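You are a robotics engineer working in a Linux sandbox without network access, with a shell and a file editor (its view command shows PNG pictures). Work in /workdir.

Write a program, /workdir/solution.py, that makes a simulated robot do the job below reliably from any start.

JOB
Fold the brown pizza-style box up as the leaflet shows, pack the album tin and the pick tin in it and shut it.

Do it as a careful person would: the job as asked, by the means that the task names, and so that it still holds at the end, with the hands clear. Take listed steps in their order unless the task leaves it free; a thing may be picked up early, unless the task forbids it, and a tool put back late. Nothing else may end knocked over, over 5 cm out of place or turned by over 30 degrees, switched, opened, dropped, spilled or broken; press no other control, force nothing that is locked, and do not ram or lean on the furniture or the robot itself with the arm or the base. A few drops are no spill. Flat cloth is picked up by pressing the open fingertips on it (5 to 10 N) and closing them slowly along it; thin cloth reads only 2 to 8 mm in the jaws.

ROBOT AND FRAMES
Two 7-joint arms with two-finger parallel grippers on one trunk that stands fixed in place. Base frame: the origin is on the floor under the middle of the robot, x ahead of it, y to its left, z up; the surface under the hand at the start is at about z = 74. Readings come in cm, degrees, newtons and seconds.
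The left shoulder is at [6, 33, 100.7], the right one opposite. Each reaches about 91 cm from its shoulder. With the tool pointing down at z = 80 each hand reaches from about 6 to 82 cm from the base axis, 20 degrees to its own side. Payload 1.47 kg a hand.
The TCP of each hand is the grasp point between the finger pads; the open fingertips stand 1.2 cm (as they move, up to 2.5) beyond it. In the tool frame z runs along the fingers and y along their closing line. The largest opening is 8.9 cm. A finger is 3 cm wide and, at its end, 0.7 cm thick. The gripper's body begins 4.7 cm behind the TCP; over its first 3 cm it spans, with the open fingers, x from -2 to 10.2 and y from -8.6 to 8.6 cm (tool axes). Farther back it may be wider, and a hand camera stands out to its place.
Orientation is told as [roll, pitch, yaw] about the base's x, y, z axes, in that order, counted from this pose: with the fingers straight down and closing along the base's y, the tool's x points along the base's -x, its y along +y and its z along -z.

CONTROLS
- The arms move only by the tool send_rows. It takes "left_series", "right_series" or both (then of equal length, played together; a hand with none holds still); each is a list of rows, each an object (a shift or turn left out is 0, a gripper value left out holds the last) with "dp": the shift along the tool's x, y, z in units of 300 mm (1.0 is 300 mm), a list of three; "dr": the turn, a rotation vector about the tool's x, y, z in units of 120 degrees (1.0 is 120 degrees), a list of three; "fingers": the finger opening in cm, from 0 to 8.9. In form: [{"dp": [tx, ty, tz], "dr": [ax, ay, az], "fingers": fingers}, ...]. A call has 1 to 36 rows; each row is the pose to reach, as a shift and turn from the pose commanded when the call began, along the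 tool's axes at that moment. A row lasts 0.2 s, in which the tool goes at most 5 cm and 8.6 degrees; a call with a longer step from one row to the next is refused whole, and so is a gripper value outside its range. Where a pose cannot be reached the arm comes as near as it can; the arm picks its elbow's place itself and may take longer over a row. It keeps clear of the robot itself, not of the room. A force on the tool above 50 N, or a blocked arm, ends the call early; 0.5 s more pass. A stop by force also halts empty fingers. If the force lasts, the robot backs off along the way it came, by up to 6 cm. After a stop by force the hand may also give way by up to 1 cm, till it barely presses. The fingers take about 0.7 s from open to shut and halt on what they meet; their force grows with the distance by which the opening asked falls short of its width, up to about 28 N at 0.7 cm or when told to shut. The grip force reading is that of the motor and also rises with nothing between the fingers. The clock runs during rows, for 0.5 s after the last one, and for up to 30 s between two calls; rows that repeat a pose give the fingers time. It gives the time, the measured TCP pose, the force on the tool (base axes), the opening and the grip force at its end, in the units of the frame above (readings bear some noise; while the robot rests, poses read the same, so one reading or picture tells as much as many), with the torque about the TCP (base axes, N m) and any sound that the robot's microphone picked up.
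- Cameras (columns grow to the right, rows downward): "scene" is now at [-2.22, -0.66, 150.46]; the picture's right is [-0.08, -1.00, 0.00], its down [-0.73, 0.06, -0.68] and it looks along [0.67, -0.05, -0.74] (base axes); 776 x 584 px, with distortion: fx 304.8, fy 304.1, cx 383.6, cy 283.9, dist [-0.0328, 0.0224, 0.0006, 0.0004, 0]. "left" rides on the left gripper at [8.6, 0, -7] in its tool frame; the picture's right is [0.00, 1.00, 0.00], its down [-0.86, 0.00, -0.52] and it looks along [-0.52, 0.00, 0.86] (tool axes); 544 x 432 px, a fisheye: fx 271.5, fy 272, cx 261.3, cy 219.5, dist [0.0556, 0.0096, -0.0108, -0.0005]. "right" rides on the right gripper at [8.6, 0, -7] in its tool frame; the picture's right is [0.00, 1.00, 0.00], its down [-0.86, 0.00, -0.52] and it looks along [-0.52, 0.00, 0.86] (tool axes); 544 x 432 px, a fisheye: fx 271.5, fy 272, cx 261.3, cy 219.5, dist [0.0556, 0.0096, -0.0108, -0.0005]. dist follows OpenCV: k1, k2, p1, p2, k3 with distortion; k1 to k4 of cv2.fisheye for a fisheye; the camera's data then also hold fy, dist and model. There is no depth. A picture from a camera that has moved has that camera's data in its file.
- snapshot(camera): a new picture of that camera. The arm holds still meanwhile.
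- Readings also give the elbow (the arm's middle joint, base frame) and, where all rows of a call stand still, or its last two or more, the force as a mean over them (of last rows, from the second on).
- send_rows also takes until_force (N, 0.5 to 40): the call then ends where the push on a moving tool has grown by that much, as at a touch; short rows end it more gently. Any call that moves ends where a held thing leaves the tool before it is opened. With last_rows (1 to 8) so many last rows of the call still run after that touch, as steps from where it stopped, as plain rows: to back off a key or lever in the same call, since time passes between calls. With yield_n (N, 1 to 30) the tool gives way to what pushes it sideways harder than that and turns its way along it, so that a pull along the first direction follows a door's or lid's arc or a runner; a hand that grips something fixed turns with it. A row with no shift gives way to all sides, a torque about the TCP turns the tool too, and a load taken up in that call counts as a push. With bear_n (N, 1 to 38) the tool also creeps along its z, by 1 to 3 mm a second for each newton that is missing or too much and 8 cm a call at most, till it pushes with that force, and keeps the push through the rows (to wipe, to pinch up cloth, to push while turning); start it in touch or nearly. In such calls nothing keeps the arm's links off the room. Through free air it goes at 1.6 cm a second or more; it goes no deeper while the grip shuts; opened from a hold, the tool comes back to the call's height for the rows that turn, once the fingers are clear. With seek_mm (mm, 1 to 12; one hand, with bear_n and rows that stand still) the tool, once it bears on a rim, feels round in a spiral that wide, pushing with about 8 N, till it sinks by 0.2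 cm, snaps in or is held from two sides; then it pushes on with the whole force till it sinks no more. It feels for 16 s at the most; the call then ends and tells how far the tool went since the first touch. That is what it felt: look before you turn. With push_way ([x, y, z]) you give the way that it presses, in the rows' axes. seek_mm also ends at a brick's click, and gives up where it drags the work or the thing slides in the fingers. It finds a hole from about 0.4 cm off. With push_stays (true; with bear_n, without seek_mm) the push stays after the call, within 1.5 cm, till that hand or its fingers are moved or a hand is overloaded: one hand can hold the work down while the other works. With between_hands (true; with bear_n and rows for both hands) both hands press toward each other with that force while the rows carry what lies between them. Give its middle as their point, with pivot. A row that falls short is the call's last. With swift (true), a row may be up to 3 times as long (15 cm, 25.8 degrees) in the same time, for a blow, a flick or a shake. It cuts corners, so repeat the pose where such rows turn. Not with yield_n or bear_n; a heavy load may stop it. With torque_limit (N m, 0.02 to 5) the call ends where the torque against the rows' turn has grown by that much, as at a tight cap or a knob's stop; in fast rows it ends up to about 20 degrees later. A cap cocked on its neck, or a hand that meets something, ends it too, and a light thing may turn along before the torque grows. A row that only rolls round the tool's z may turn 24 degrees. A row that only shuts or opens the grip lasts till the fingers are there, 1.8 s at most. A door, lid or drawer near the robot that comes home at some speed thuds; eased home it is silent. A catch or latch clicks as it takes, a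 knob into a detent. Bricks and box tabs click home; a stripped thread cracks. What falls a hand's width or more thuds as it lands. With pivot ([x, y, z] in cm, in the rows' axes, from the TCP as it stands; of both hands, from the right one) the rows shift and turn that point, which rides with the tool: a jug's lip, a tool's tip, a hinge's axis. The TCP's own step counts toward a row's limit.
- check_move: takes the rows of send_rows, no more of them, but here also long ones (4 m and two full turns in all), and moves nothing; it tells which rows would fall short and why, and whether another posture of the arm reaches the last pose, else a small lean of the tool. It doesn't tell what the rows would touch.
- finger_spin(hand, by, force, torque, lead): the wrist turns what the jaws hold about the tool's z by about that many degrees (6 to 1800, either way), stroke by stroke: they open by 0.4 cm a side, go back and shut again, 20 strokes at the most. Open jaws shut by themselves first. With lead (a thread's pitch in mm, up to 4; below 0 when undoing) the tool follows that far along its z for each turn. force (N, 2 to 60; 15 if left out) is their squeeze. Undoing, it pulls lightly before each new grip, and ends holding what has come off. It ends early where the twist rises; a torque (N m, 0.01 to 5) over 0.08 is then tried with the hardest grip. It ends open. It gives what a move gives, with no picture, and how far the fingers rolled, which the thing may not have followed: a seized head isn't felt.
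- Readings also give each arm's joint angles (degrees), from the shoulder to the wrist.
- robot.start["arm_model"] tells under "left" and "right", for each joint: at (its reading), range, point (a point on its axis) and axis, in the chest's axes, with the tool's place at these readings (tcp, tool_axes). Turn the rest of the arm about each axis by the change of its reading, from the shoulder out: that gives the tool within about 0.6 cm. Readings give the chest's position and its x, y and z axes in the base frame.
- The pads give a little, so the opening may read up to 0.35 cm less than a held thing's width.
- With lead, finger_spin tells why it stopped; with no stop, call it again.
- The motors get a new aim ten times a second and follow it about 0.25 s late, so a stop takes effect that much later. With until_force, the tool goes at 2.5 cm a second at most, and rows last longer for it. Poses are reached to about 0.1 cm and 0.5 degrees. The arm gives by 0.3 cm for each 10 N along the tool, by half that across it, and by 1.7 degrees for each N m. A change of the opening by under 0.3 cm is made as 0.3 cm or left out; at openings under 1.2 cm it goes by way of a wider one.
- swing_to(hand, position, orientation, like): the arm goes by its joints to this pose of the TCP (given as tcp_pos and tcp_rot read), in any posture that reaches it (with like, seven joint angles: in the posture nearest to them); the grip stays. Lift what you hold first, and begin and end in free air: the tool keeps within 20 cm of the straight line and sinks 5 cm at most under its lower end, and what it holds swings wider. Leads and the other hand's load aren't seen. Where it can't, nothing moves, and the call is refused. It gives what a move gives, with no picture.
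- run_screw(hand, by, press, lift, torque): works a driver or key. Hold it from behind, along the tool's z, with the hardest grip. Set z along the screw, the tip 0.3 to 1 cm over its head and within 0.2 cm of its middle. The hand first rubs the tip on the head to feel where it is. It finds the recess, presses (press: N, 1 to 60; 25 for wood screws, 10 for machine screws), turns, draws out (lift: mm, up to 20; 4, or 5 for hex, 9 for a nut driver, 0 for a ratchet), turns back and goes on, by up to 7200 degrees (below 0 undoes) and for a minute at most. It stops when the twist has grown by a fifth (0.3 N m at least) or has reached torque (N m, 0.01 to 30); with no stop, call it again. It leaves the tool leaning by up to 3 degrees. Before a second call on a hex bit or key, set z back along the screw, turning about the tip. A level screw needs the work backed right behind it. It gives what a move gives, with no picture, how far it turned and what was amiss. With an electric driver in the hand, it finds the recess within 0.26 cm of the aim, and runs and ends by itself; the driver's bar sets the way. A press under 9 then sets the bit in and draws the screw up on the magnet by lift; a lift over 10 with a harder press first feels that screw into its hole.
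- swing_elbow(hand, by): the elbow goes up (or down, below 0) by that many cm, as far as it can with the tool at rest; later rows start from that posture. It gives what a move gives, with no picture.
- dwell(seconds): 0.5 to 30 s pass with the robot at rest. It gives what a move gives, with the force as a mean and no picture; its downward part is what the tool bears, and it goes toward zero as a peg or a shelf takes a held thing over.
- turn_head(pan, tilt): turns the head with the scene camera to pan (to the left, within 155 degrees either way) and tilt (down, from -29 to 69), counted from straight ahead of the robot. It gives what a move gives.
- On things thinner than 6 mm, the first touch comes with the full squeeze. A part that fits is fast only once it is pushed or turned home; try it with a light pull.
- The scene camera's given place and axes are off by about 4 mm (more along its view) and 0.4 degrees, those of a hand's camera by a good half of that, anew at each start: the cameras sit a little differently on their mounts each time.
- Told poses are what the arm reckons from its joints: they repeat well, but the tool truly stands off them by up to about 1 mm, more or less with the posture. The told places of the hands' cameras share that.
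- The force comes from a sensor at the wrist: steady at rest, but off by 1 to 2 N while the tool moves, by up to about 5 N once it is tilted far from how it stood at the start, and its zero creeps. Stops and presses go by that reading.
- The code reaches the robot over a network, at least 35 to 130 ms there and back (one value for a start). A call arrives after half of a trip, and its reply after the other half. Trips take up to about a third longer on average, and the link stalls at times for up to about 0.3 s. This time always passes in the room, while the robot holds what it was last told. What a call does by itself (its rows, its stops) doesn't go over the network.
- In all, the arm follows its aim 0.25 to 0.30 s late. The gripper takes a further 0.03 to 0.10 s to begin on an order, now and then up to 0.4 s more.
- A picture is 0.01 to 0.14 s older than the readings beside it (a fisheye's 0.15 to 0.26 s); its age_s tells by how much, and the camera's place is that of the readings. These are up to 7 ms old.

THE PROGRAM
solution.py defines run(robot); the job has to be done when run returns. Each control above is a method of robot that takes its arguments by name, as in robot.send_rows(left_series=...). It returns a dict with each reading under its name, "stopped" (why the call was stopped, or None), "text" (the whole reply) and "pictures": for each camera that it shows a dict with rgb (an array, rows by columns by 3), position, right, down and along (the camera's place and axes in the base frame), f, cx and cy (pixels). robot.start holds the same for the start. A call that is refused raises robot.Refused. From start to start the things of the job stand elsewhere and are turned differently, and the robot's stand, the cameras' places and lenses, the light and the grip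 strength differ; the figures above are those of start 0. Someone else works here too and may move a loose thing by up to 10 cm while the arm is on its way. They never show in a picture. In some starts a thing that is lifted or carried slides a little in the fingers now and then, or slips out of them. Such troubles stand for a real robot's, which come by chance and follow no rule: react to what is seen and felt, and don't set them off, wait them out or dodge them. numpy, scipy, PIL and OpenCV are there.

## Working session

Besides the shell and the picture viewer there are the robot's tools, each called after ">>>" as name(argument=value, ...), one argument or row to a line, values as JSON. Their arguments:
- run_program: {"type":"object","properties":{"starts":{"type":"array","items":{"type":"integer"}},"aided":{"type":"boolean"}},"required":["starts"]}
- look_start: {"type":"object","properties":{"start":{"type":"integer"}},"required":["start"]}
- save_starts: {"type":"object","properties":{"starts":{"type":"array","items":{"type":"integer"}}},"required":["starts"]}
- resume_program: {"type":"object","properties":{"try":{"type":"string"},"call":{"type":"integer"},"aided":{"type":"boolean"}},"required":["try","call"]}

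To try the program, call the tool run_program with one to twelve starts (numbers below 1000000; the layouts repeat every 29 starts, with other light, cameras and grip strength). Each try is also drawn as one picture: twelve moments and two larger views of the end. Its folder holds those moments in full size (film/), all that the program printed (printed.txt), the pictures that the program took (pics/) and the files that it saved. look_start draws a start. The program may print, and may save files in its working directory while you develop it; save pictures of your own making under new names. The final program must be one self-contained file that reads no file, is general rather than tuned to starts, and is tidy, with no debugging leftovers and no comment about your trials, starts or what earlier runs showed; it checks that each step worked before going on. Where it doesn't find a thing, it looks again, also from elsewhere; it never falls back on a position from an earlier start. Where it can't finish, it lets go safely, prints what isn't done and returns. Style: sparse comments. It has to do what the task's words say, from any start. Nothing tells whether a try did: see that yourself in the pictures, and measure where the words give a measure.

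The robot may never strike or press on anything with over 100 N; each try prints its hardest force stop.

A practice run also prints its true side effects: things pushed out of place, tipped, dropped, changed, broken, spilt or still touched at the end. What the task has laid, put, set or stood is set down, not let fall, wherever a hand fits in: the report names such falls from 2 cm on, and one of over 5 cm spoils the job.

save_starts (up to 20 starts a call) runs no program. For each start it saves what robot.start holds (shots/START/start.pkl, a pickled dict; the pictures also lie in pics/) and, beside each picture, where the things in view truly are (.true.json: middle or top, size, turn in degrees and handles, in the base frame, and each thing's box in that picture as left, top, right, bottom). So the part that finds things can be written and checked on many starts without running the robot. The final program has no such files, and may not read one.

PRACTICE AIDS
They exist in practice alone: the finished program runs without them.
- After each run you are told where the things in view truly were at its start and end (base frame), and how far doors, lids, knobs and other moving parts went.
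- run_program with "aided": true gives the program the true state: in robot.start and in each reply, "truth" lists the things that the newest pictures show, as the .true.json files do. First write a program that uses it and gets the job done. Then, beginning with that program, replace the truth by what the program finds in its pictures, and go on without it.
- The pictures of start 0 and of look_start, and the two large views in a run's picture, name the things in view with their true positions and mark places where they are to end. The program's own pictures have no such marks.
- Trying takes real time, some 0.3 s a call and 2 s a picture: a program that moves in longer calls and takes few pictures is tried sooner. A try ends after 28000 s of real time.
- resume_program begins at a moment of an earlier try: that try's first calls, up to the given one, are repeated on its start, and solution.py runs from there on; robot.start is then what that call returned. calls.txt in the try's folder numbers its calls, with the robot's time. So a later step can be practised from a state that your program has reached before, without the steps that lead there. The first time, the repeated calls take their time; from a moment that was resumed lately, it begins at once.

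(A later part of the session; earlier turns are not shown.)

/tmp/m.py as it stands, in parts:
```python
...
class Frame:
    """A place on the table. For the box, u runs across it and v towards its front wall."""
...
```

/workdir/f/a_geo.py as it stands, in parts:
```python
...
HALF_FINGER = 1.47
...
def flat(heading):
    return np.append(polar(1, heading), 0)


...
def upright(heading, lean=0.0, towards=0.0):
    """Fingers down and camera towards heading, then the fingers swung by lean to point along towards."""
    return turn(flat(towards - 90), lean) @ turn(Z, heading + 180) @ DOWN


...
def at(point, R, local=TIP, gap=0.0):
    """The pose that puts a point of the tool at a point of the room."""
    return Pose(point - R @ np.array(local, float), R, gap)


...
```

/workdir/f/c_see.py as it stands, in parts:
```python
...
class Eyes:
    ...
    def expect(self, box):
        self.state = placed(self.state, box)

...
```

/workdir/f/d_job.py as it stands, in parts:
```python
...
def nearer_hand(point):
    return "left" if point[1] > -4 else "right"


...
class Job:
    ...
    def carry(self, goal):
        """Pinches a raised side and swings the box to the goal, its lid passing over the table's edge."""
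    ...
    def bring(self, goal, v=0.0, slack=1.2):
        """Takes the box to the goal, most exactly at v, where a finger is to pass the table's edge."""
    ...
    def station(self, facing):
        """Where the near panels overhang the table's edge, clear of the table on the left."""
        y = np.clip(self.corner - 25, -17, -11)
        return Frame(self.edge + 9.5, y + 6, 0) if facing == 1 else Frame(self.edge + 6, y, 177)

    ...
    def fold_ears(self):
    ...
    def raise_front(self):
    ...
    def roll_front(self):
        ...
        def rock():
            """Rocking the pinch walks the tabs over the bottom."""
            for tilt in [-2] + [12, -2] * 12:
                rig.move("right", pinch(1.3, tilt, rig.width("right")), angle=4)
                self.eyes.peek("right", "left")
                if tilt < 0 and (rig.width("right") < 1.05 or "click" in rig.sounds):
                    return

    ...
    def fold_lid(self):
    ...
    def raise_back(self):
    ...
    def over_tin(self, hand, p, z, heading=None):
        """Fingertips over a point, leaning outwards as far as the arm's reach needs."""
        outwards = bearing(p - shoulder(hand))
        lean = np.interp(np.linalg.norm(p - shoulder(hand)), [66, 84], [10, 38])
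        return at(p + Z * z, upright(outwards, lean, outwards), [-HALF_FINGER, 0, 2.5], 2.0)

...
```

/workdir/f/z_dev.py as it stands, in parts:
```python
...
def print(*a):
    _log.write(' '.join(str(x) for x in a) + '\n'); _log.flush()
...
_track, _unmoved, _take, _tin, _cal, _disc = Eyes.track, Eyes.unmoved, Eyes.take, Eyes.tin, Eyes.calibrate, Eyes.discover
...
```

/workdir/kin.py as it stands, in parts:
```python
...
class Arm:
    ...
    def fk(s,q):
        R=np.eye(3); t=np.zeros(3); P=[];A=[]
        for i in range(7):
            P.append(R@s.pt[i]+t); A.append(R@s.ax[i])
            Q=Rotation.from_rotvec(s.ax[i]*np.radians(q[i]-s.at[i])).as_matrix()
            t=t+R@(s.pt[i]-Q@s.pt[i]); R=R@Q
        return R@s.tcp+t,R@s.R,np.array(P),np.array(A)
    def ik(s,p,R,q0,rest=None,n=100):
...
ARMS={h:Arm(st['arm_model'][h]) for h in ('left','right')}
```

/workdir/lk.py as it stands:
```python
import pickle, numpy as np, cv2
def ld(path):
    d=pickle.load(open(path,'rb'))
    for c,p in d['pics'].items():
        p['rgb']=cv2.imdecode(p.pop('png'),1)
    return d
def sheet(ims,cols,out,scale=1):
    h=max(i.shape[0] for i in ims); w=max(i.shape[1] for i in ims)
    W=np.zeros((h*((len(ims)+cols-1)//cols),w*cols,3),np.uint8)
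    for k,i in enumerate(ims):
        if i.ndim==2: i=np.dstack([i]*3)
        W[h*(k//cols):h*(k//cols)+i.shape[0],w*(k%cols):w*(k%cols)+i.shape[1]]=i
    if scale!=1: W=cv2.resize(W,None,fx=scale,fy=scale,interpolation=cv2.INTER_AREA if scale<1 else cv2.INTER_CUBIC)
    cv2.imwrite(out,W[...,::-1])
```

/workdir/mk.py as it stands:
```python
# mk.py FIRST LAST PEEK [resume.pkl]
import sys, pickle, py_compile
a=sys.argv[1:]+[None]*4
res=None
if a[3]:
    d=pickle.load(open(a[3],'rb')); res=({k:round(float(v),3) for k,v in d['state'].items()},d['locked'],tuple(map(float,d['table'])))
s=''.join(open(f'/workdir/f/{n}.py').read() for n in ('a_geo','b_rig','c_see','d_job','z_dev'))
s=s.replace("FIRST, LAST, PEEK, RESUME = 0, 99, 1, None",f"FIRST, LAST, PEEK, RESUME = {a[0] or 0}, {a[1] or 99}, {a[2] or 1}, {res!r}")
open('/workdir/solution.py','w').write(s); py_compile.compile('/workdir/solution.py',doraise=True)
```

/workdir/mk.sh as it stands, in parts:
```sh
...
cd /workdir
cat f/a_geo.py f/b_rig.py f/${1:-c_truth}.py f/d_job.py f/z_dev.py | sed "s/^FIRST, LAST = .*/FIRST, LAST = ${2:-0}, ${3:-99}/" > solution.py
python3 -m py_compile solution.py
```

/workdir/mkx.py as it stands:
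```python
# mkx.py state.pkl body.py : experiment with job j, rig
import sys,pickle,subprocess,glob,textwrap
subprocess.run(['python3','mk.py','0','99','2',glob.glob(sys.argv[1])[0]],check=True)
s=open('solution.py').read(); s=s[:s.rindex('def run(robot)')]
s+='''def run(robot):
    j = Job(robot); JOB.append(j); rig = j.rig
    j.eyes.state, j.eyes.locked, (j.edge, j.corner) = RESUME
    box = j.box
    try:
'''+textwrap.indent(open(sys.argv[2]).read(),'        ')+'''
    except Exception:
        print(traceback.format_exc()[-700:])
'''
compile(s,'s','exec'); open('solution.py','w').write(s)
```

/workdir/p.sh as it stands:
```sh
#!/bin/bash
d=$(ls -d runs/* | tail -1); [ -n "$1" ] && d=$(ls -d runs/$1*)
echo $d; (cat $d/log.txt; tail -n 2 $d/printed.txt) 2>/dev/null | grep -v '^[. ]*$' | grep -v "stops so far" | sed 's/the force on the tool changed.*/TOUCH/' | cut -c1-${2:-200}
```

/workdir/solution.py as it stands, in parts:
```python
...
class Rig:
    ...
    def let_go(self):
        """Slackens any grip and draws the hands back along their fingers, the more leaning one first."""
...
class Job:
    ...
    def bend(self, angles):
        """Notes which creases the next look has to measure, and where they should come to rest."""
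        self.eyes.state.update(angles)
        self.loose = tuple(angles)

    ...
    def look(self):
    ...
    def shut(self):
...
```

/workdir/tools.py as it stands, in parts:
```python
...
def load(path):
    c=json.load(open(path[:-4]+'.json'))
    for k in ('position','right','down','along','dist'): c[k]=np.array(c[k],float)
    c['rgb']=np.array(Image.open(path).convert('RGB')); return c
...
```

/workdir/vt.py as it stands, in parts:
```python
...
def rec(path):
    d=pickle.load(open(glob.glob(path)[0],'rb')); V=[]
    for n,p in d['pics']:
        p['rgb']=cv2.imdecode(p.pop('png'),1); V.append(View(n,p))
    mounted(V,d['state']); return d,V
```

```bash
cd /workdir; python3 r.py 059; tail -qn 2 runs/059*/log.txt | grep look | cut -c1-150
```

```text
059_start131 looks 1 2 3 2 2 2 4 1 2 1 1 | S0 L2 q0.78 [-0.4   0.13 -0.29]; S1 L3 q0.76 [-0.38  0.1  -0.16]; S1 L4 q0.75 [-0.4   0.1  -0.17]; S5 click, click; S5 touch; S10 DONE | F {'5': 21}
059_start132 looks 1 3 3 2 2 2 4 1 2 1 1 | S5 click, click; S10 DONE | F {'5': 26}
059_start133 looks 1 3 3 2 2 2 5 1 2 1 1 | S0 L2 q0.69 [-0.52 -0.03 -0.21]; S1 L3 q0.66 [-0.47 -0.05 -0.37]; S1 L4 q0.69 [-0.52 -0.08 -0.47]; S1 L5 q0.70 [-0.52 -0.1  -0.38]; S5 touch; S5 click, click; S5 touch; S10 DONE | F {'5': 22}
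059_start135 looks 1 3 3 2 2 2 4 1 2 1 1 | S5 click, click; S10 DONE | F {'5': 35}
059_start138 looks 1 3 3 2 2 2 4 1 2 2 1 | S5 click, click; S9 [675] tin45 pick tin right None [ 84.   -7.8  74.8 134. ]; S9 the pick tin isn't where it was; looking again; S10 DONE | F {'5': 33}
059_start139 looks 1 2 3 2 2 2 5 1 2 1 1 | S5 click, click; S10 DONE | F {'5': 28}
059_start140 looks 1 2 3 2 2 2 5 1 2 1 1 | S5 click, click; S5 touch; S10 touch; S10 DONE | F {'5': 21}
[693] look49 q0.98 50.8 0.2 -0.2 [-0.1  -0.04  0.36] back=88(88) lid=91(92) flap=90(87) e+-=94(90) 
[775] look54 q0.96 50.8 0.4 -0.2 [-0.04 -0.02 -0.16] back=88(88) lid=91(93) flap=90(87) e+-=94(90) 
[731] look52 q0.94 50.0 0.6 -0.8 [-0.15  0.05 -0.19] back=88(88) lid=91(93) flap=90(87) e+-=93(90) 
[715] look50 q0.93 50.7 0.2 0.2 [-0.05 -0.07  0.21] back=88(88) lid=91(93) flap=90(87) e--=91(90) 
[803] look54 q0.95 50.1 0.4 -0.1 [-0.03  0.03 -0.15] back=88(88) lid=91(93) flap=90(86) e+-=93(90) 
[750] look51 q0.96 50.5 0.3 0.1 [ 0.01 -0.04  0.1 ] back=88(88) lid=91(93) flap=90(87) e+-=92(90) 
[716] look51 q0.98 50.4 0.3 0.1 [-0.08 -0.1   0.14] back=88(88) lid=91(93) flap=90(87) e--=92(90) 
```

```bash
cd /workdir; sed -n '/STEP 9/,/STEP 10/p' runs/059_start138/log.txt | cut -c1-120; python3 - <<'E'
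from kin import *
exec(open('f/a_geo.py').read())
A=ARMS['right']
for lean in (30,38,45,52,60,68):
    best=None
    for d in np.arange(78,96,0.5):
        b=20; p=np.array([6,-33,75.8])+flat(b)*d
        q=at(p,upright(b,lean,b),[-HALF_FINGER,0,2.5])
        j,e=A.ik(q.p,q.R,[b,40,0,60,0,40,b],n=200)
        if e<0.2: best=(d,j.round(0),A.fk(j)[2][[3,5]].round(0).tolist())
    print(lean,best)
E
```

```text
[652] STEP 9 pack the pick tin
   [657] tin43 pick tin scene [ 81.13 -16.5  132.  ] [ 81.9 -16.9  74.8 131. ]
   [662] tin44 pick tin right [ 81.79 -16.68 130.  ] [ 81.9 -16.9  74.8 131. ]
   [675] tin45 pick tin right None [ 84.   -7.8  74.8 134. ]
the pick tin isn't where it was; looking again
[682] look46 q0.92 50.1 -0.1 -0.6 [ 0.01  0.04 -0.01] flap=55(51) 
   [688] tin47 pick tin scene [ 83.11  -7.5  138.  ] [ 84.   -7.8  74.8 134. ]
   [693] tin48 pick tin right [ 83.89  -7.56 135.  ] [ 84.   -7.8  74.8 134. ]
   [710] tin49 pick tin right [ 67.53 -10.12 135.  ] [ 67.5 -10.2  74.8 136. ]
   [714] tin50 pick tin right [ 67.41 -10.   135.  ] [ 67.5 -10.2  74.8 136. ]
   [726] STOP stopped in row 12 (right hand): the force on the tool changed by as much as was asked; the commanded pose 
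   [730] tin51 pick tin right [54.1 -0.8 89. ] [54.1 -1.2 75.1 89. ]
[738] look52 q0.91 50.1 -0.0 -0.6 [ 0.02  0.05 -0.01]  
[738] STEP 10 shut the lid
30 (np.float64(83.5), array([19., 80.,  3., 31., -3., 40.,  1.]), [[34.0, -23.0, 101.0], [67.0, -11.0, 96.0]])
38 (np.float64(86.0), array([19., 84.,  3., 27., -4., 31.,  1.]), [[34.0, -23.0, 99.0], [67.0, -11.0, 93.0]])
45 (np.float64(87.5), array([19., 84.,  3., 31., -5., 20.,  2.]), [[34.0, -23.0, 98.0], [66.0, -11.0, 91.0]])
52 (np.float64(88.5), array([19., 86.,  3., 33., -7.,  9.,  4.]), [[34.0, -23.0, 98.0], [66.0, -12.0, 88.0]])
60 (np.float64(89.5), array([20., 95., -0., 23., -0.,  2.,  0.]), [[33.0, -23.0, 93.0], [65.0, -12.0, 84.0]])
68 (np.float64(89.0), array([ 20.,  95.,  -4.,  28.,  -7., -11.,  11.]), [[33.0, -24.0, 93.0], [64.0, -13.0, 80.0]])
```

```bash
cd /workdir; for d in runs/058* runs/059*; do echo -n "${d:9} "; sed -n '/STEP 5/,/STEP 6/p' $d/log.txt | python3 -c "
import sys,re
L=sys.stdin.read().splitlines(); out=[];t0=None
for l in L:
    m=re.match(r'\s+\[(\d+)\] r F\[(.*?)\] w(\S+)',l)
    if m and float(m[3])<2.6 and float(m[3])>0.3: out.append(f\"{float(m[3]):.1f}\"+(f\"/{float(m[2].split(',')[2]):.0f}N\" if float(m[2].split(',')[2])>17 else ''))
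    if 'click' in l: out.append('CLICK')
    if 'changed' in l: out.append('t')
    if 'look' in l: out.append('|')
print(' '.join(out))"; done
```

```text
start119 2.4 2.2 2.2 1.9 2.0 1.8 1.7 1.5 1.0 CLICK 1.0/33N | |
start120 2.4 2.0 2.0 1.5 1.4 1.6 1.2 1.5 1.0 CLICK t 1.0 | |
start122 2.4 2.2 2.2 2.2 2.2 2.0 2.1 1.6 1.6 1.6 1.0 CLICK 1.0/27N | |
start123 2.3 2.2 2.2 1.9 2.0 1.8 1.8 1.5 1.0 CLICK 1.0/31N | |
start126 2.3 2.2 2.2 2.1 2.1 1.9 1.9 1.8 1.8 1.6 1.0 CLICK 1.0/32N | |
start127 2.3 2.0 2.0 1.5 1.4 1.5 1.0 t 1.0 CLICK t 1.0 | |
start129 2.3 2.2 2.2 1.9 1.9 1.6 1.0 CLICK 1.0/31N | |
start131 2.3 1.6 1.5 1.5 0.9 CLICK t 0.9 | |
start132 2.4 2.2 2.3 2.2 2.3 2.2 2.2 2.1 2.1 2.0 2.0 1.9 1.9 1.6 1.4 1.6 1.4 1.6 1.0 1.0/24N CLICK 1.0/24N | |
start133 2.3 2.0 2.0 1.8 1.8 1.6 1.0 t 0.9 CLICK t 1.0 | |
start135 2.3 2.1 2.2 1.8 1.9 1.6 1.0 1.3/33N 1.3/32N 1.4/28N 1.0/22N CLICK 1.0/30N | |
start138 2.4 2.2 2.2 2.0 2.1 1.6 1.5 1.6 1.0 1.0/30N CLICK 1.0/31N | |
start139 2.4 2.2 2.3 2.2 2.2 2.0 2.0 1.9 1.9 1.6 1.5 1.6 1.4 1.6 0.9 CLICK 0.9/27N | |
start140 2.3 2.2 2.2 2.0 2.0 1.8 1.8 1.6 1.0 CLICK t 1.0 | |
```

```bash
cd /workdir; python3 - <<'E'
def sub(path, *pairs):
    s=open(path).read()
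    for a,b in pairs:
        assert s.count(a)==1,(path,a,s.count(a)); s=s.replace(a,b)
    open(path,'w').write(s)
sub('f/d_job.py',("[12, -2] * 12","[12, -2] * 20"),
("[66, 84], [10, 38])","[66, 84, 88], [10, 38, 48])"),
('''    return "left" if point[1] > -4 else "right"''','''    """The left hand is preferred while it reaches, as the right arm has to pass over the open lid."""
    return "left" if point[1] > (0 if point[0] > 83 else -4) else "right"'''))
E
sed -n '/STEP 10/,$p' runs/059_start140/log.txt | cut -c1-80; tail -n 36 runs/059_start140/calls.txt | sed 's/ s send_rows//' | tr '\n' ';'; ls runs/059_start140/*look.pkl | tail -2
```

```text
[658] STEP 10 shut the lid
   [679] r F[-0.9, -0.4, 1.6] w0.0 
   [686] l F[0.7, 0.8, 0.6] w4.0 
   [691] l F[-0.4, 1.4, 1.1] w4.0 
   [692] l F[0.1, 2.8, 0.6] w4.05 
   [693] l F[0.9, 3.9, 0.8] w4.05 
   [694] l F[-0.8, 6.6, 2.7] w4.16 
   [694] l F[0.3, 6.4, 3.2] w4.24 
   [696] l F[0.6, 5.6, 2.0] w4.21 
   [697] l F[0.4, 4.4, -0.4] w4.08 
   [698] l F[0.8, -0.4, 0.0] w4.0 
   [699] l F[-0.3, -0.7, 1.2] w4.0 
   [700] l F[-0.6, -0.6, 3.6] w4.0 
   [701] l F[-1.0, 0.1, 3.6] w4.0 
   [702] l F[1.3, -0.6, 3.1] w4.0 
   [703] STOP stopped in row 2 (left hand): the force on the tool changed by as 
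[716] look51 q0.98 50.4 0.3 0.1 [-0.08 -0.1   0.14] back=88(88) lid=91(93) flap=
DONE
380 658.4 s snapshot;381 658.5 s snapshot;382 662.9;383 666.4;384 667.6 s dwell;385 667.6 s snapshot;386 668.7;387 670.3;388 674.0;389 678.6;390 680.4;391 683.8;392 685.7;393 687.9;394 689.1;395 690.6;396 691.6;397 692.6;398 693.6;399 694.5;400 695.9;401 697.3;402 698.4;403 699.4;404 700.4;405 701.2;406 701.9;407 703.2;408 706.7 s dwell;409 708.3;410 710.6;411 711.8;412 715.2;413 716.2 s dwell;414 716.3 s snapshot;415 716.4 s snapshot;runs/059_start140/049_look.pkl
runs/059_start140/051_look.pkl
```

```bash
cd /workdir; cat > x.py <<'E'
j.bend({"back": 90, "lid": 90})
rig.let_go()
j.look()
j.shut()
print('DONE')
E
python3 mkx.py 'runs/059_start140/049_look.pkl' x.py; sed -i 's/FIRST, LAST, PEEK, RESUME = 0, 99, 2,/FIRST, LAST, PEEK, RESUME = 0, 99, 1,/' solution.py
```

```text
(no output)
```

>>> resume_program(
  try="059_start140",
  call=399,
  aided=true,
)

```text
start 140: the program ran to its end; ended at 760 s after 41 calls; force stops 0; side effects: none; picture: runs/060_start140/film.png
truly, at the start (base frame, cm): brown pizza-style box middle [58.9, -10.8, 74.1], turned 165.0 degrees; album tin middle [80.0, 10.9, 74.9], turned -82.0 degrees; brown pizza-style box inside top [58.9, -10.9, 74.3], turned 165.0 degrees; pick tin middle [82.7, -20.5, 74.8], turned 133.0 degrees; brown pizza-style box right lid wing middle [43.2, -27.7, 74.1], turned to 0.0 degrees (shut 90.0, open 0.0); brown pizza-style box right front ear middle [50.3, 2.2, 74.1], turned to -0.0 degrees (shut 90.0, open 0.0); brown pizza-style box lid middle [53.6, -30.2, 74.1], turned to 0.0 degrees (shut 90.0, open 0.0); brown pizza-style box right back ear middle [44.8, -17.5, 74.1],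 turned to 0.0 degrees (shut 90.0, open 0.0); brown pizza-style box lid flap middle [51.1, -39.2, 74.1], turned to 0.0 degrees (shut 90.0, open 0.0); brown pizza-style box back wall middle [56.2, -20.7, 74.1], turned to -0.0 degrees (shut 90.0, open 0.0); brown pizza-style box inner wall middle [63.2, 4.9, 74.1], turned to -0.0 degrees (shut 90.0, open 0.0); brown pizza-style box wall top middle [62.5, 2.1, 74.1], turned to -0.0 degrees (shut 90.0, open 0.0); brown pizza-style box right side middle [47.5, -7.6, 74.1], turned to 0.0 degrees (shut 90.0, open 0.0); brown pizza-style box front wall middle [61.7, -0.8, 74.1], turned to -0.0 degrees (shut 90.0, open 0.0); brown pizza-style box left lid wing middle [63.9, -33.3, 74.1], turned to 0.0 degrees (shut 90.0, open 0.0); brown pizza-style box left back ear middle [67.6, -23.8, 74.1], turned to 0.0 degrees (shut 90.0, open 0.0)
truly, at the end (base frame, cm): brown pizza-style box middle [50.4, 0.3, 74.1], turned -180.0 degrees; brown pizza-style box wall top middle [50.4, 7.6, 79.4], turned to 91.0 degrees (shut 90.0, open 0.0); brown pizza-style box front wall middle [50.4, 8.0, 76.8], turned to 89.5 degrees (shut 90.0, open 0.0); brown pizza-style box inner wall middle [50.4, 7.3, 76.8], turned to 89.5 degrees (shut 90.0, open 0.0); brown pizza-style box lid flap middle [50.4, 6.8, 76.9], turned to 84.6 degrees (shut 90.0, open 0.0); brown pizza-style box lid middle [50.4, -0.4, 79.3], turned to 93.8 degrees (shut 90.0, open 0.0); brown pizza-style box left front ear middle [56.6, 7.6, 76.8], turned to 89.6 degrees (shut 90.0, open 0.0); brown pizza-style box left lid wing middle [59.1, -0.2, 77.2], turned to 91.0 degrees (shut 90.0, open 0.0); brown pizza-style box back wall middle [50.4, -7.5, 76.8], turned to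 87.7 degrees (shut 90.0, open 0.0); brown pizza-style box left side middle [59.6, 0.3, 76.8], turned to 90.3 degrees (shut 90.0, open 0.0); brown pizza-style box right side middle [41.3, 0.3, 76.8], turned to 91.1 degrees (shut 90.0, open 0.0); brown pizza-style box left back ear middle [56.6, -7.1, 76.8], turned to 89.5 degrees (shut 90.0, open 0.0); mallet stick middle [75.8, 27.6, 75.9], turned -90.0 degrees; mallet stick middle [75.8, 32.5, 75.9], turned -90.0 degrees; stick rest middle [75.8, 30.0, 75.0], turned -90.0 degrees; mallet head middle [64.3, 42.5, 75.1], turned 90.0 degrees
truly, parts that move: brown pizza-style box right lid wing turns from 90 (shut) to 0 (open) degrees: 0 at the start, 0 to 160.4 on the way, 93.1 at the end; brown pizza-style box right front ear turns from 90 (shut) to 0 (open) degrees: -0 at the start, -2.9 to 142.1 on the way, 89.6 at the end; brown pizza-style box lid turns from 90 (shut) to 0 (open) degrees: 0 at the start, -0.1 to 93.8 on the way, 93.8 at the end; brown pizza-style box right back ear turns from 90 (shut) to 0 (open) degrees: 0 at the start, -2.9 to 159.8 on the way, 89.5 at the end; brown pizza-style box lid flap turns from 90 (shut) to 0 (open) degrees: 0 at the start, 0 to 103.6 on the way, 84.6 at the end; brown pizza-style box back wall turns from 90 (shut) to 0 (open) degrees: -0 at the start, -0.2 to 90.6 on the way, 87.7 at the end; brown pizza-style box inner wall turns from 90 (shut) to 0 (open) degrees: -0 at the start, -0 to 110.6 on the way, 89.5 at the end; brown pizza-style box wall top turns from 90 (shut) to 0 (open) degrees: -0 at the start, -0 to 110.6 on the way, 91 at the end
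```

```bash
cd /workdir; ./p.sh 060 200 | head -70
```

```text
runs/060_start140
[704] look1 q0.79 50.6 0.0 -0.4 [ 0.09 -0.59 -0.4 ] front=90(90) top=90(89) inner=90(90) back=55(49) lid=33(39) flap=51(54) s+=90(90) e++=90(90) e+-=94 w+=92(92) s-=90(91) e-+=90(90) e--=94 w-=94(94) 
   [722] r F[-0.4, -0.3, 0.6] w0.0 
   [729] l F[0.7, 0.8, -0.6] w4.0 
   [734] l F[0.2, 1.0, 0.4] w4.0 
   [735] l F[0.1, 2.1, 1.1] w4.05 
   [736] l F[1.0, 2.5, 0.3] w4.35 
   [737] l F[-0.5, 4.5, 2.4] w4.24 
   [738] l F[-0.3, 6.0, 3.6] w4.29 
   [740] l F[0.2, 5.5, 2.2] w4.29 
   [741] l F[-0.1, 4.0, -0.3] w4.16 
   [743] l F[0.3, -0.6, 0.4] w4.0 
   [744] l F[0.0, -0.5, 2.1] w4.0 
   [745] l F[0.0, 0.0, 3.3] w4.0 
   [746] l F[-1.0, -0.2, 5.2] w4.05 
   [746] l F[-1.4, 0.2, 6.3] w4.05 
[760] look3 q0.98 50.3 0.2 -0.0 [-0.1  -0.07 -0.01] back=88(88) lid=91(94) flap=90(85) e+-=94(94) 
DONE
```

```bash
cd /workdir; grep -n -B1 "STEP 3" runs/059_start140/log.txt | cut -c1-100; awk '$2>135 && $2<160 && /snapshot/' runs/059_start140/calls.txt | tr '\n' ';'; cat > x.py <<'E'
def moved(dx, dy, dyaw):
    b = j.box
    j.carry(Frame(b.o[0] + dx, b.o[1] + dy, b.yaw + dyaw)); j.look()
    print('BELIEF RESET'); j.eyes.expect(b)
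j.bring(j.station(-1)); moved(4, 8, -8); j.fold_ears()
j.raise_front()
moved(5, 6, 5); j.roll_front()
j.fold_lid()
moved(3, -8, 6); j.raise_back()
print('DONE')
E
```

```text
14-[132] look11 q0.94 46.6 -11.0 176.5 [-0.03  0.04 -0.05] s+=79(79) 
15:[132] STEP 3 fold the ears in
83 135.8 s snapshot;
```

```bash
cd /workdir; sed -n 76,83p runs/059_start140/calls.txt | tr '\n' ';'; python3 mkx.py 'runs/059_start140/011_look.pkl' x.py; sed -i 's/FIRST, LAST, PEEK, RESUME = 0, 99, 2,/FIRST, LAST, PEEK, RESUME = 0, 99, 1,/' solution.py
```

```text
76 128.4 s send_rows;77 130.8 s send_rows;78 131.8 s dwell;79 131.9 s snapshot;80 131.9 s snapshot;81 134.8 s send_rows;82 135.8 s dwell;83 135.8 s snapshot;
```

>>> resume_program(
  try="059_start140",
  call=80,
  aided=true,
)

```text
start 140: the program ran to its end; ended at 710 s after 332 calls; force stops 0; side effects: none; picture: runs/061_start140/film.png
truly, at the start (base frame, cm): brown pizza-style box middle [58.9, -10.8, 74.1], turned 165.0 degrees; album tin middle [80.0, 10.9, 74.9], turned -82.0 degrees; brown pizza-style box inside top [58.9, -10.9, 74.3], turned 165.0 degrees; pick tin middle [82.7, -20.5, 74.8], turned 133.0 degrees; brown pizza-style box right lid wing middle [43.2, -27.7, 74.1], turned to 0.0 degrees (shut 90.0, open 0.0); brown pizza-style box right front ear middle [50.3, 2.2, 74.1], turned to -0.0 degrees (shut 90.0, open 0.0); brown pizza-style box lid middle [53.6, -30.2, 74.1], turned to 0.0 degrees (shut 90.0, open 0.0); brown pizza-style box right back ear middle [44.8, -17.5, 74.1], turned to 0.0 degrees (shut 90.0, open 0.0); brown pizza-style box lid flap middle [51.1, -39.2, 74.1], turned to 0.0 degrees (shut 90.0, open 0.0); brown pizza-style box back wall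 middle [56.2, -20.7, 74.1], turned to -0.0 degrees (shut 90.0, open 0.0); brown pizza-style box inner wall middle [63.2, 4.9, 74.1], turned to -0.0 degrees (shut 90.0, open 0.0); brown pizza-style box wall top middle [62.5, 2.1, 74.1], turned to -0.0 degrees (shut 90.0, open 0.0); brown pizza-style box right side middle [47.5, -7.6, 74.1], turned to 0.0 degrees (shut 90.0, open 0.0); brown pizza-style box front wall middle [61.7, -0.8, 74.1], turned to -0.0 degrees (shut 90.0, open 0.0); brown pizza-style box left lid wing middle [63.9, -33.3, 74.1], turned to 0.0 degrees (shut 90.0, open 0.0); brown pizza-style box left back ear middle [67.6, -23.8, 74.1], turned to 0.0 degrees (shut 90.0, open 0.0)
truly, at the end (base frame, cm): brown pizza-style box middle [46.1, 10.0, 74.1], turned 174.0 degrees; album tin middle [80.0, 10.9, 74.9], turned -82.0 degrees; brown pizza-style box inside top [46.0, 9.8, 74.3], turned 174.0 degrees; brown pizza-style box lid flap middle [43.7, -12.1, 89.4], turned to 50.3 degrees (shut 90.0, open 0.0); brown pizza-style box lid middle [44.3, -6.9, 82.4], turned to 0.2 degrees (shut 90.0, open 0.0); brown pizza-style box left lid wing middle [52.9, -6.7, 84.2], turned to 93.1 degrees (shut 90.0, open 0.0); brown pizza-style box right lid wing middle [35.9, -4.9, 84.2], turned to 93.9 degrees (shut 90.0, open 0.0); brown pizza-style box wall top middle [46.9, 17.3, 79.5], turned to 88.8 degrees (shut 90.0, open 0.0); brown pizza-style box front wall middle [46.9, 17.7, 76.8], turned to 89.5 degrees (shut 90.0, open 0.0); brown pizza-style box inner wall middle [46.8, 16.9, 76.9], turned to 90.4 degrees (shut 90.0, open 0.0); brown pizza-style box left front ear middle [53.0, 16.6, 76.8], turned to 89.6 degrees (shut 90.0, open 0.0); brown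 pizza-style box back wall middle [45.0, 0.4, 75.9], turned to 41.5 degrees (shut 90.0, open 0.0); brown pizza-style box right side middle [37.0, 11.0, 76.8], turned to 90.6 degrees (shut 90.0, open 0.0); brown pizza-style box left back ear middle [51.5, 2.3, 76.8], turned to 95.1 degrees (shut 90.0, open 0.0); brown pizza-style box left side middle [55.2, 9.0, 76.8], turned to 90.0 degrees (shut 90.0, open 0.0); brown pizza-style box right back ear middle [39.1, 3.5, 76.8], turned to 91.7 degrees (shut 90.0, open 0.0)
truly, parts that move: brown pizza-style box right lid wing turns from 90 (shut) to 0 (open) degrees: 0 at the start, 0 to 160.5 on the way, 93.9 at the end; brown pizza-style box right front ear turns from 90 (shut) to 0 (open) degrees: -0 at the start, -2.9 to 145.3 on the way, 89.6 at the end; brown pizza-style box lid turns from 90 (shut) to 0 (open) degrees: 0 at the start, -0.1 to 13.7 on the way, 0.2 at the end; brown pizza-style box right back ear turns from 90 (shut) to 0 (open) degrees: 0 at the start, -2.9 to 159.1 on the way, 91.7 at the end; brown pizza-style box lid flap turns from 90 (shut) to 0 (open) degrees: 0 at the start, 0 to 97.6 on the way, 50.3 at the end; brown pizza-style box back wall turns from 90 (shut) to 0 (open) degrees: -0 at the start, -0.3 to 90.5 on the way, 41.5 at the end; brown pizza-style box inner wall turns from 90 (shut) to 0 (open) degrees: -0 at the start, -0 to 110 on the way, 90.4 at the end; brown pizza-style box wall top turns from 90 (shut) to 0 (open) degrees: -0 at the start, -0 to 111.2 on the way, 88.8 at the end
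```

```bash
cd /workdir; ./p.sh 061 170 | grep -v " [lr] F\[" | grep -v "left the tool" | head -70
```

```text
runs/061_start140
[154] look2 q0.94 50.6 -3.0 169.0 [0.07 0.05 0.  ] s+=79(79) s-=78(78) 
BELIEF RESET
   [158] conf3 False q0.10
the box isn't where it was; looking again
[164] look4 q0.94 50.5 -3.0 169.1 [0.02 0.03 0.09]  
[186] look6 q0.94 45.9 -11.0 176.9 [ 0.    0.02 -0.26]  
[238] look8 q0.92 46.0 -11.1 176.9 [-0.05  0.02 -0.25] s+=76(75) e++=89(90) s-=75(76) e-+=85(86) 
[280] look10 q0.93 46.2 -11.1 176.9 [ 0.   -0.01 -0.21] e+-=96(96) e--=92(92) 
[313] look12 q0.93 46.4 -11.3 176.9 [-0.03  0.   -0.22] top=63(61) 
[346] look14 q0.94 46.5 -11.3 176.6 [-0.06  0.06  0.05] front=47(47) top=56(54) 
[368] look16 q0.95 51.4 -5.3 -178.2 [0.05 0.   0.09] s+=79(79) 
BELIEF RESET
   [375] conf17 False q0.19
the box isn't where it was; looking again
[384] look18 q0.96 51.4 -5.3 -178.1 [-0.03 -0.04  0.16]  
   [438] HEARD click, click
   [438] STOP stopped in row 7 (right hand): TOUCH
[445] look20 q0.93 52.0 -5.2 -178.1 [-0.01  0.01  0.23] front=90(90) top=90(80) inner=90(99) s+=92(91) s-=92(91) e-+=90(90) 
[460] look22 q0.93 52.1 -5.2 -177.9 [0.07 0.   0.34] front=89(90) top=90(89) inner=90(91) 
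[484] look24 q0.92 45.8 -11.0 176.5 [-0.09  0.01 -0.02]  
[518] look26 q0.92 46.3 -11.0 177.0 [0.11 0.06 0.39] w+=94(93) 
[546] look28 q0.94 46.5 9.9 -6.3 [ 0.05 -0.01  0.06]  
[580] look30 q0.94 46.9 9.9 -6.5 [ 0.06 -0.09 -0.2 ] w-=95(94) 
[612] look32 q0.94 47.0 9.8 -6.6 [ 0.1  -0.03 -0.26] flap=52(50) 
[635] look34 q0.94 49.9 1.8 -0.7 [ 0.03 -0.09 -0.16]  
BELIEF RESET
   [640] conf35 False q0.22
the box isn't where it was; looking again
[649] look36 q0.92 49.9 1.8 -0.7 [ 0.03 -0.09 -0.17]  
[673] look38 q0.96 46.1 10.0 -6.2 [ 0.03 -0.12  0.17]  
[709] look40 q0.96 46.1 9.9 -6.3 [ 0.03 -0.06  0.08] back=42(42) 
DONE
```

```bash
cd /workdir; ls pics src 2>/dev/null | head -30; python3 - <<'E'
from vt import *
import glob
# the hand view taken nearest to the leaflet, rectified
best=None
for f in sorted(glob.glob('runs/05[89]*/*_tin.pkl')):
    d=pickle.load(open(f,'rb')); n,p=d['pics'][0]
    if n=='scene': continue
    s=p['along'][0]
    if best is None or s>best[0]: best=(s,f,p['position'])
print(best)
d,V=rec(best[1]); im=V[0].lens['rgb']
sc=cv2.imread('start0/pics/000_scene.png'); 
cv2.imwrite('v.png',cv2.resize(im[...,::-1],None,fx=1.5,fy=1.5))
E
ls runs/00*/ | head -30
```

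```text
pics:

src:
common.py
dbg.py
motion.py
(np.float64(0.112), 'runs/058_start126/046_tin.pkl', array([79.18,  4.43, 98.75]))
runs/003_start0/:
calls.txt
film
film.png
pics
printed.txt
solution.py

runs/004_start0/:
calls.txt
film
film.png
pics
printed.txt
solution.py

runs/005_start0/:
calls.txt
film
film.png
pics
printed.txt
solution.py

runs/006_start0/:
calls.txt
film
film.png
pics
printed.txt
```

```bash
cd /workdir; python3 - <<'E'
from vt import *
import glob
# rectify the leaflet from the hand view that shows most of it
cands=[]
for f in sorted(glob.glob('runs/05[89]*/*_tin.pkl')):
    d=pickle.load(open(f,'rb')); n,p=d['pics'][0]
    if n!='scene' and p['along'][0]>0.03: cands.append(f)
ims=[rec(f)[1][0].lens['rgb'][:260] for f in cands[:6]]
ims+=[ims[0]*0]*(6-len(ims))
sc=cv2.imread('start0/pics/000_scene.png')
cv2.imwrite('v.png',np.vstack([np.hstack(ims[:2]),np.hstack(ims[2:4])])[...,::-1])
print(len(cands))
E
```

```text
7
```

View /workdir/v.png

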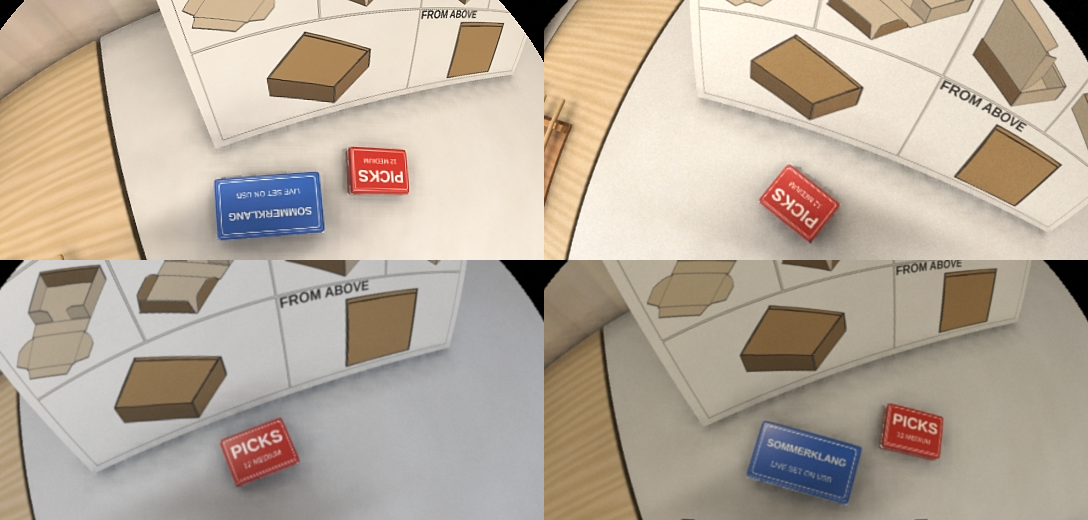

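```bash
cd /workdir; python3 - <<'E'
import glob,json,cv2,numpy as np
c=[]
for f in glob.glob('runs/00[0-9]*/pics/*.json'):
    if 'true' in f: continue
    j=json.load(open(f))
    if 'scene' not in f and j['along'][0]>0.5: c.append((j['along'][0],f,j['position']))
c.sort(reverse=True); print(c[:4])
if c: im=cv2.imread(c[0][1][:-5]+'.png'); cv2.imwrite('v.png',cv2.resize(im,None,fx=2,fy=2,interpolation=cv2.INTER_CUBIC))
else:
    im=cv2.imread(sorted(glob.glob('runs/058_start123/film/*.png'))[-1]); cv2.imwrite('v.png',cv2.resize(im[70:200,230:400],None,fx=6,fy=6,interpolation=cv2.INTER_CUBIC))
E
```

```text
[(0.9887, 'runs/003_start0/pics/015_right.json', [67.16, -9.89, 92.07]), (0.9885, 'runs/003_start0/pics/017_right.json', [67.14, -1.89, 93.92]), (0.9877, 'runs/003_start0/pics/020_right.json', [67.13, -17.86, 94.07]), (0.945, 'runs/003_start0/pics/013_right.json', [58.86, -10.11, 99.96])]
```

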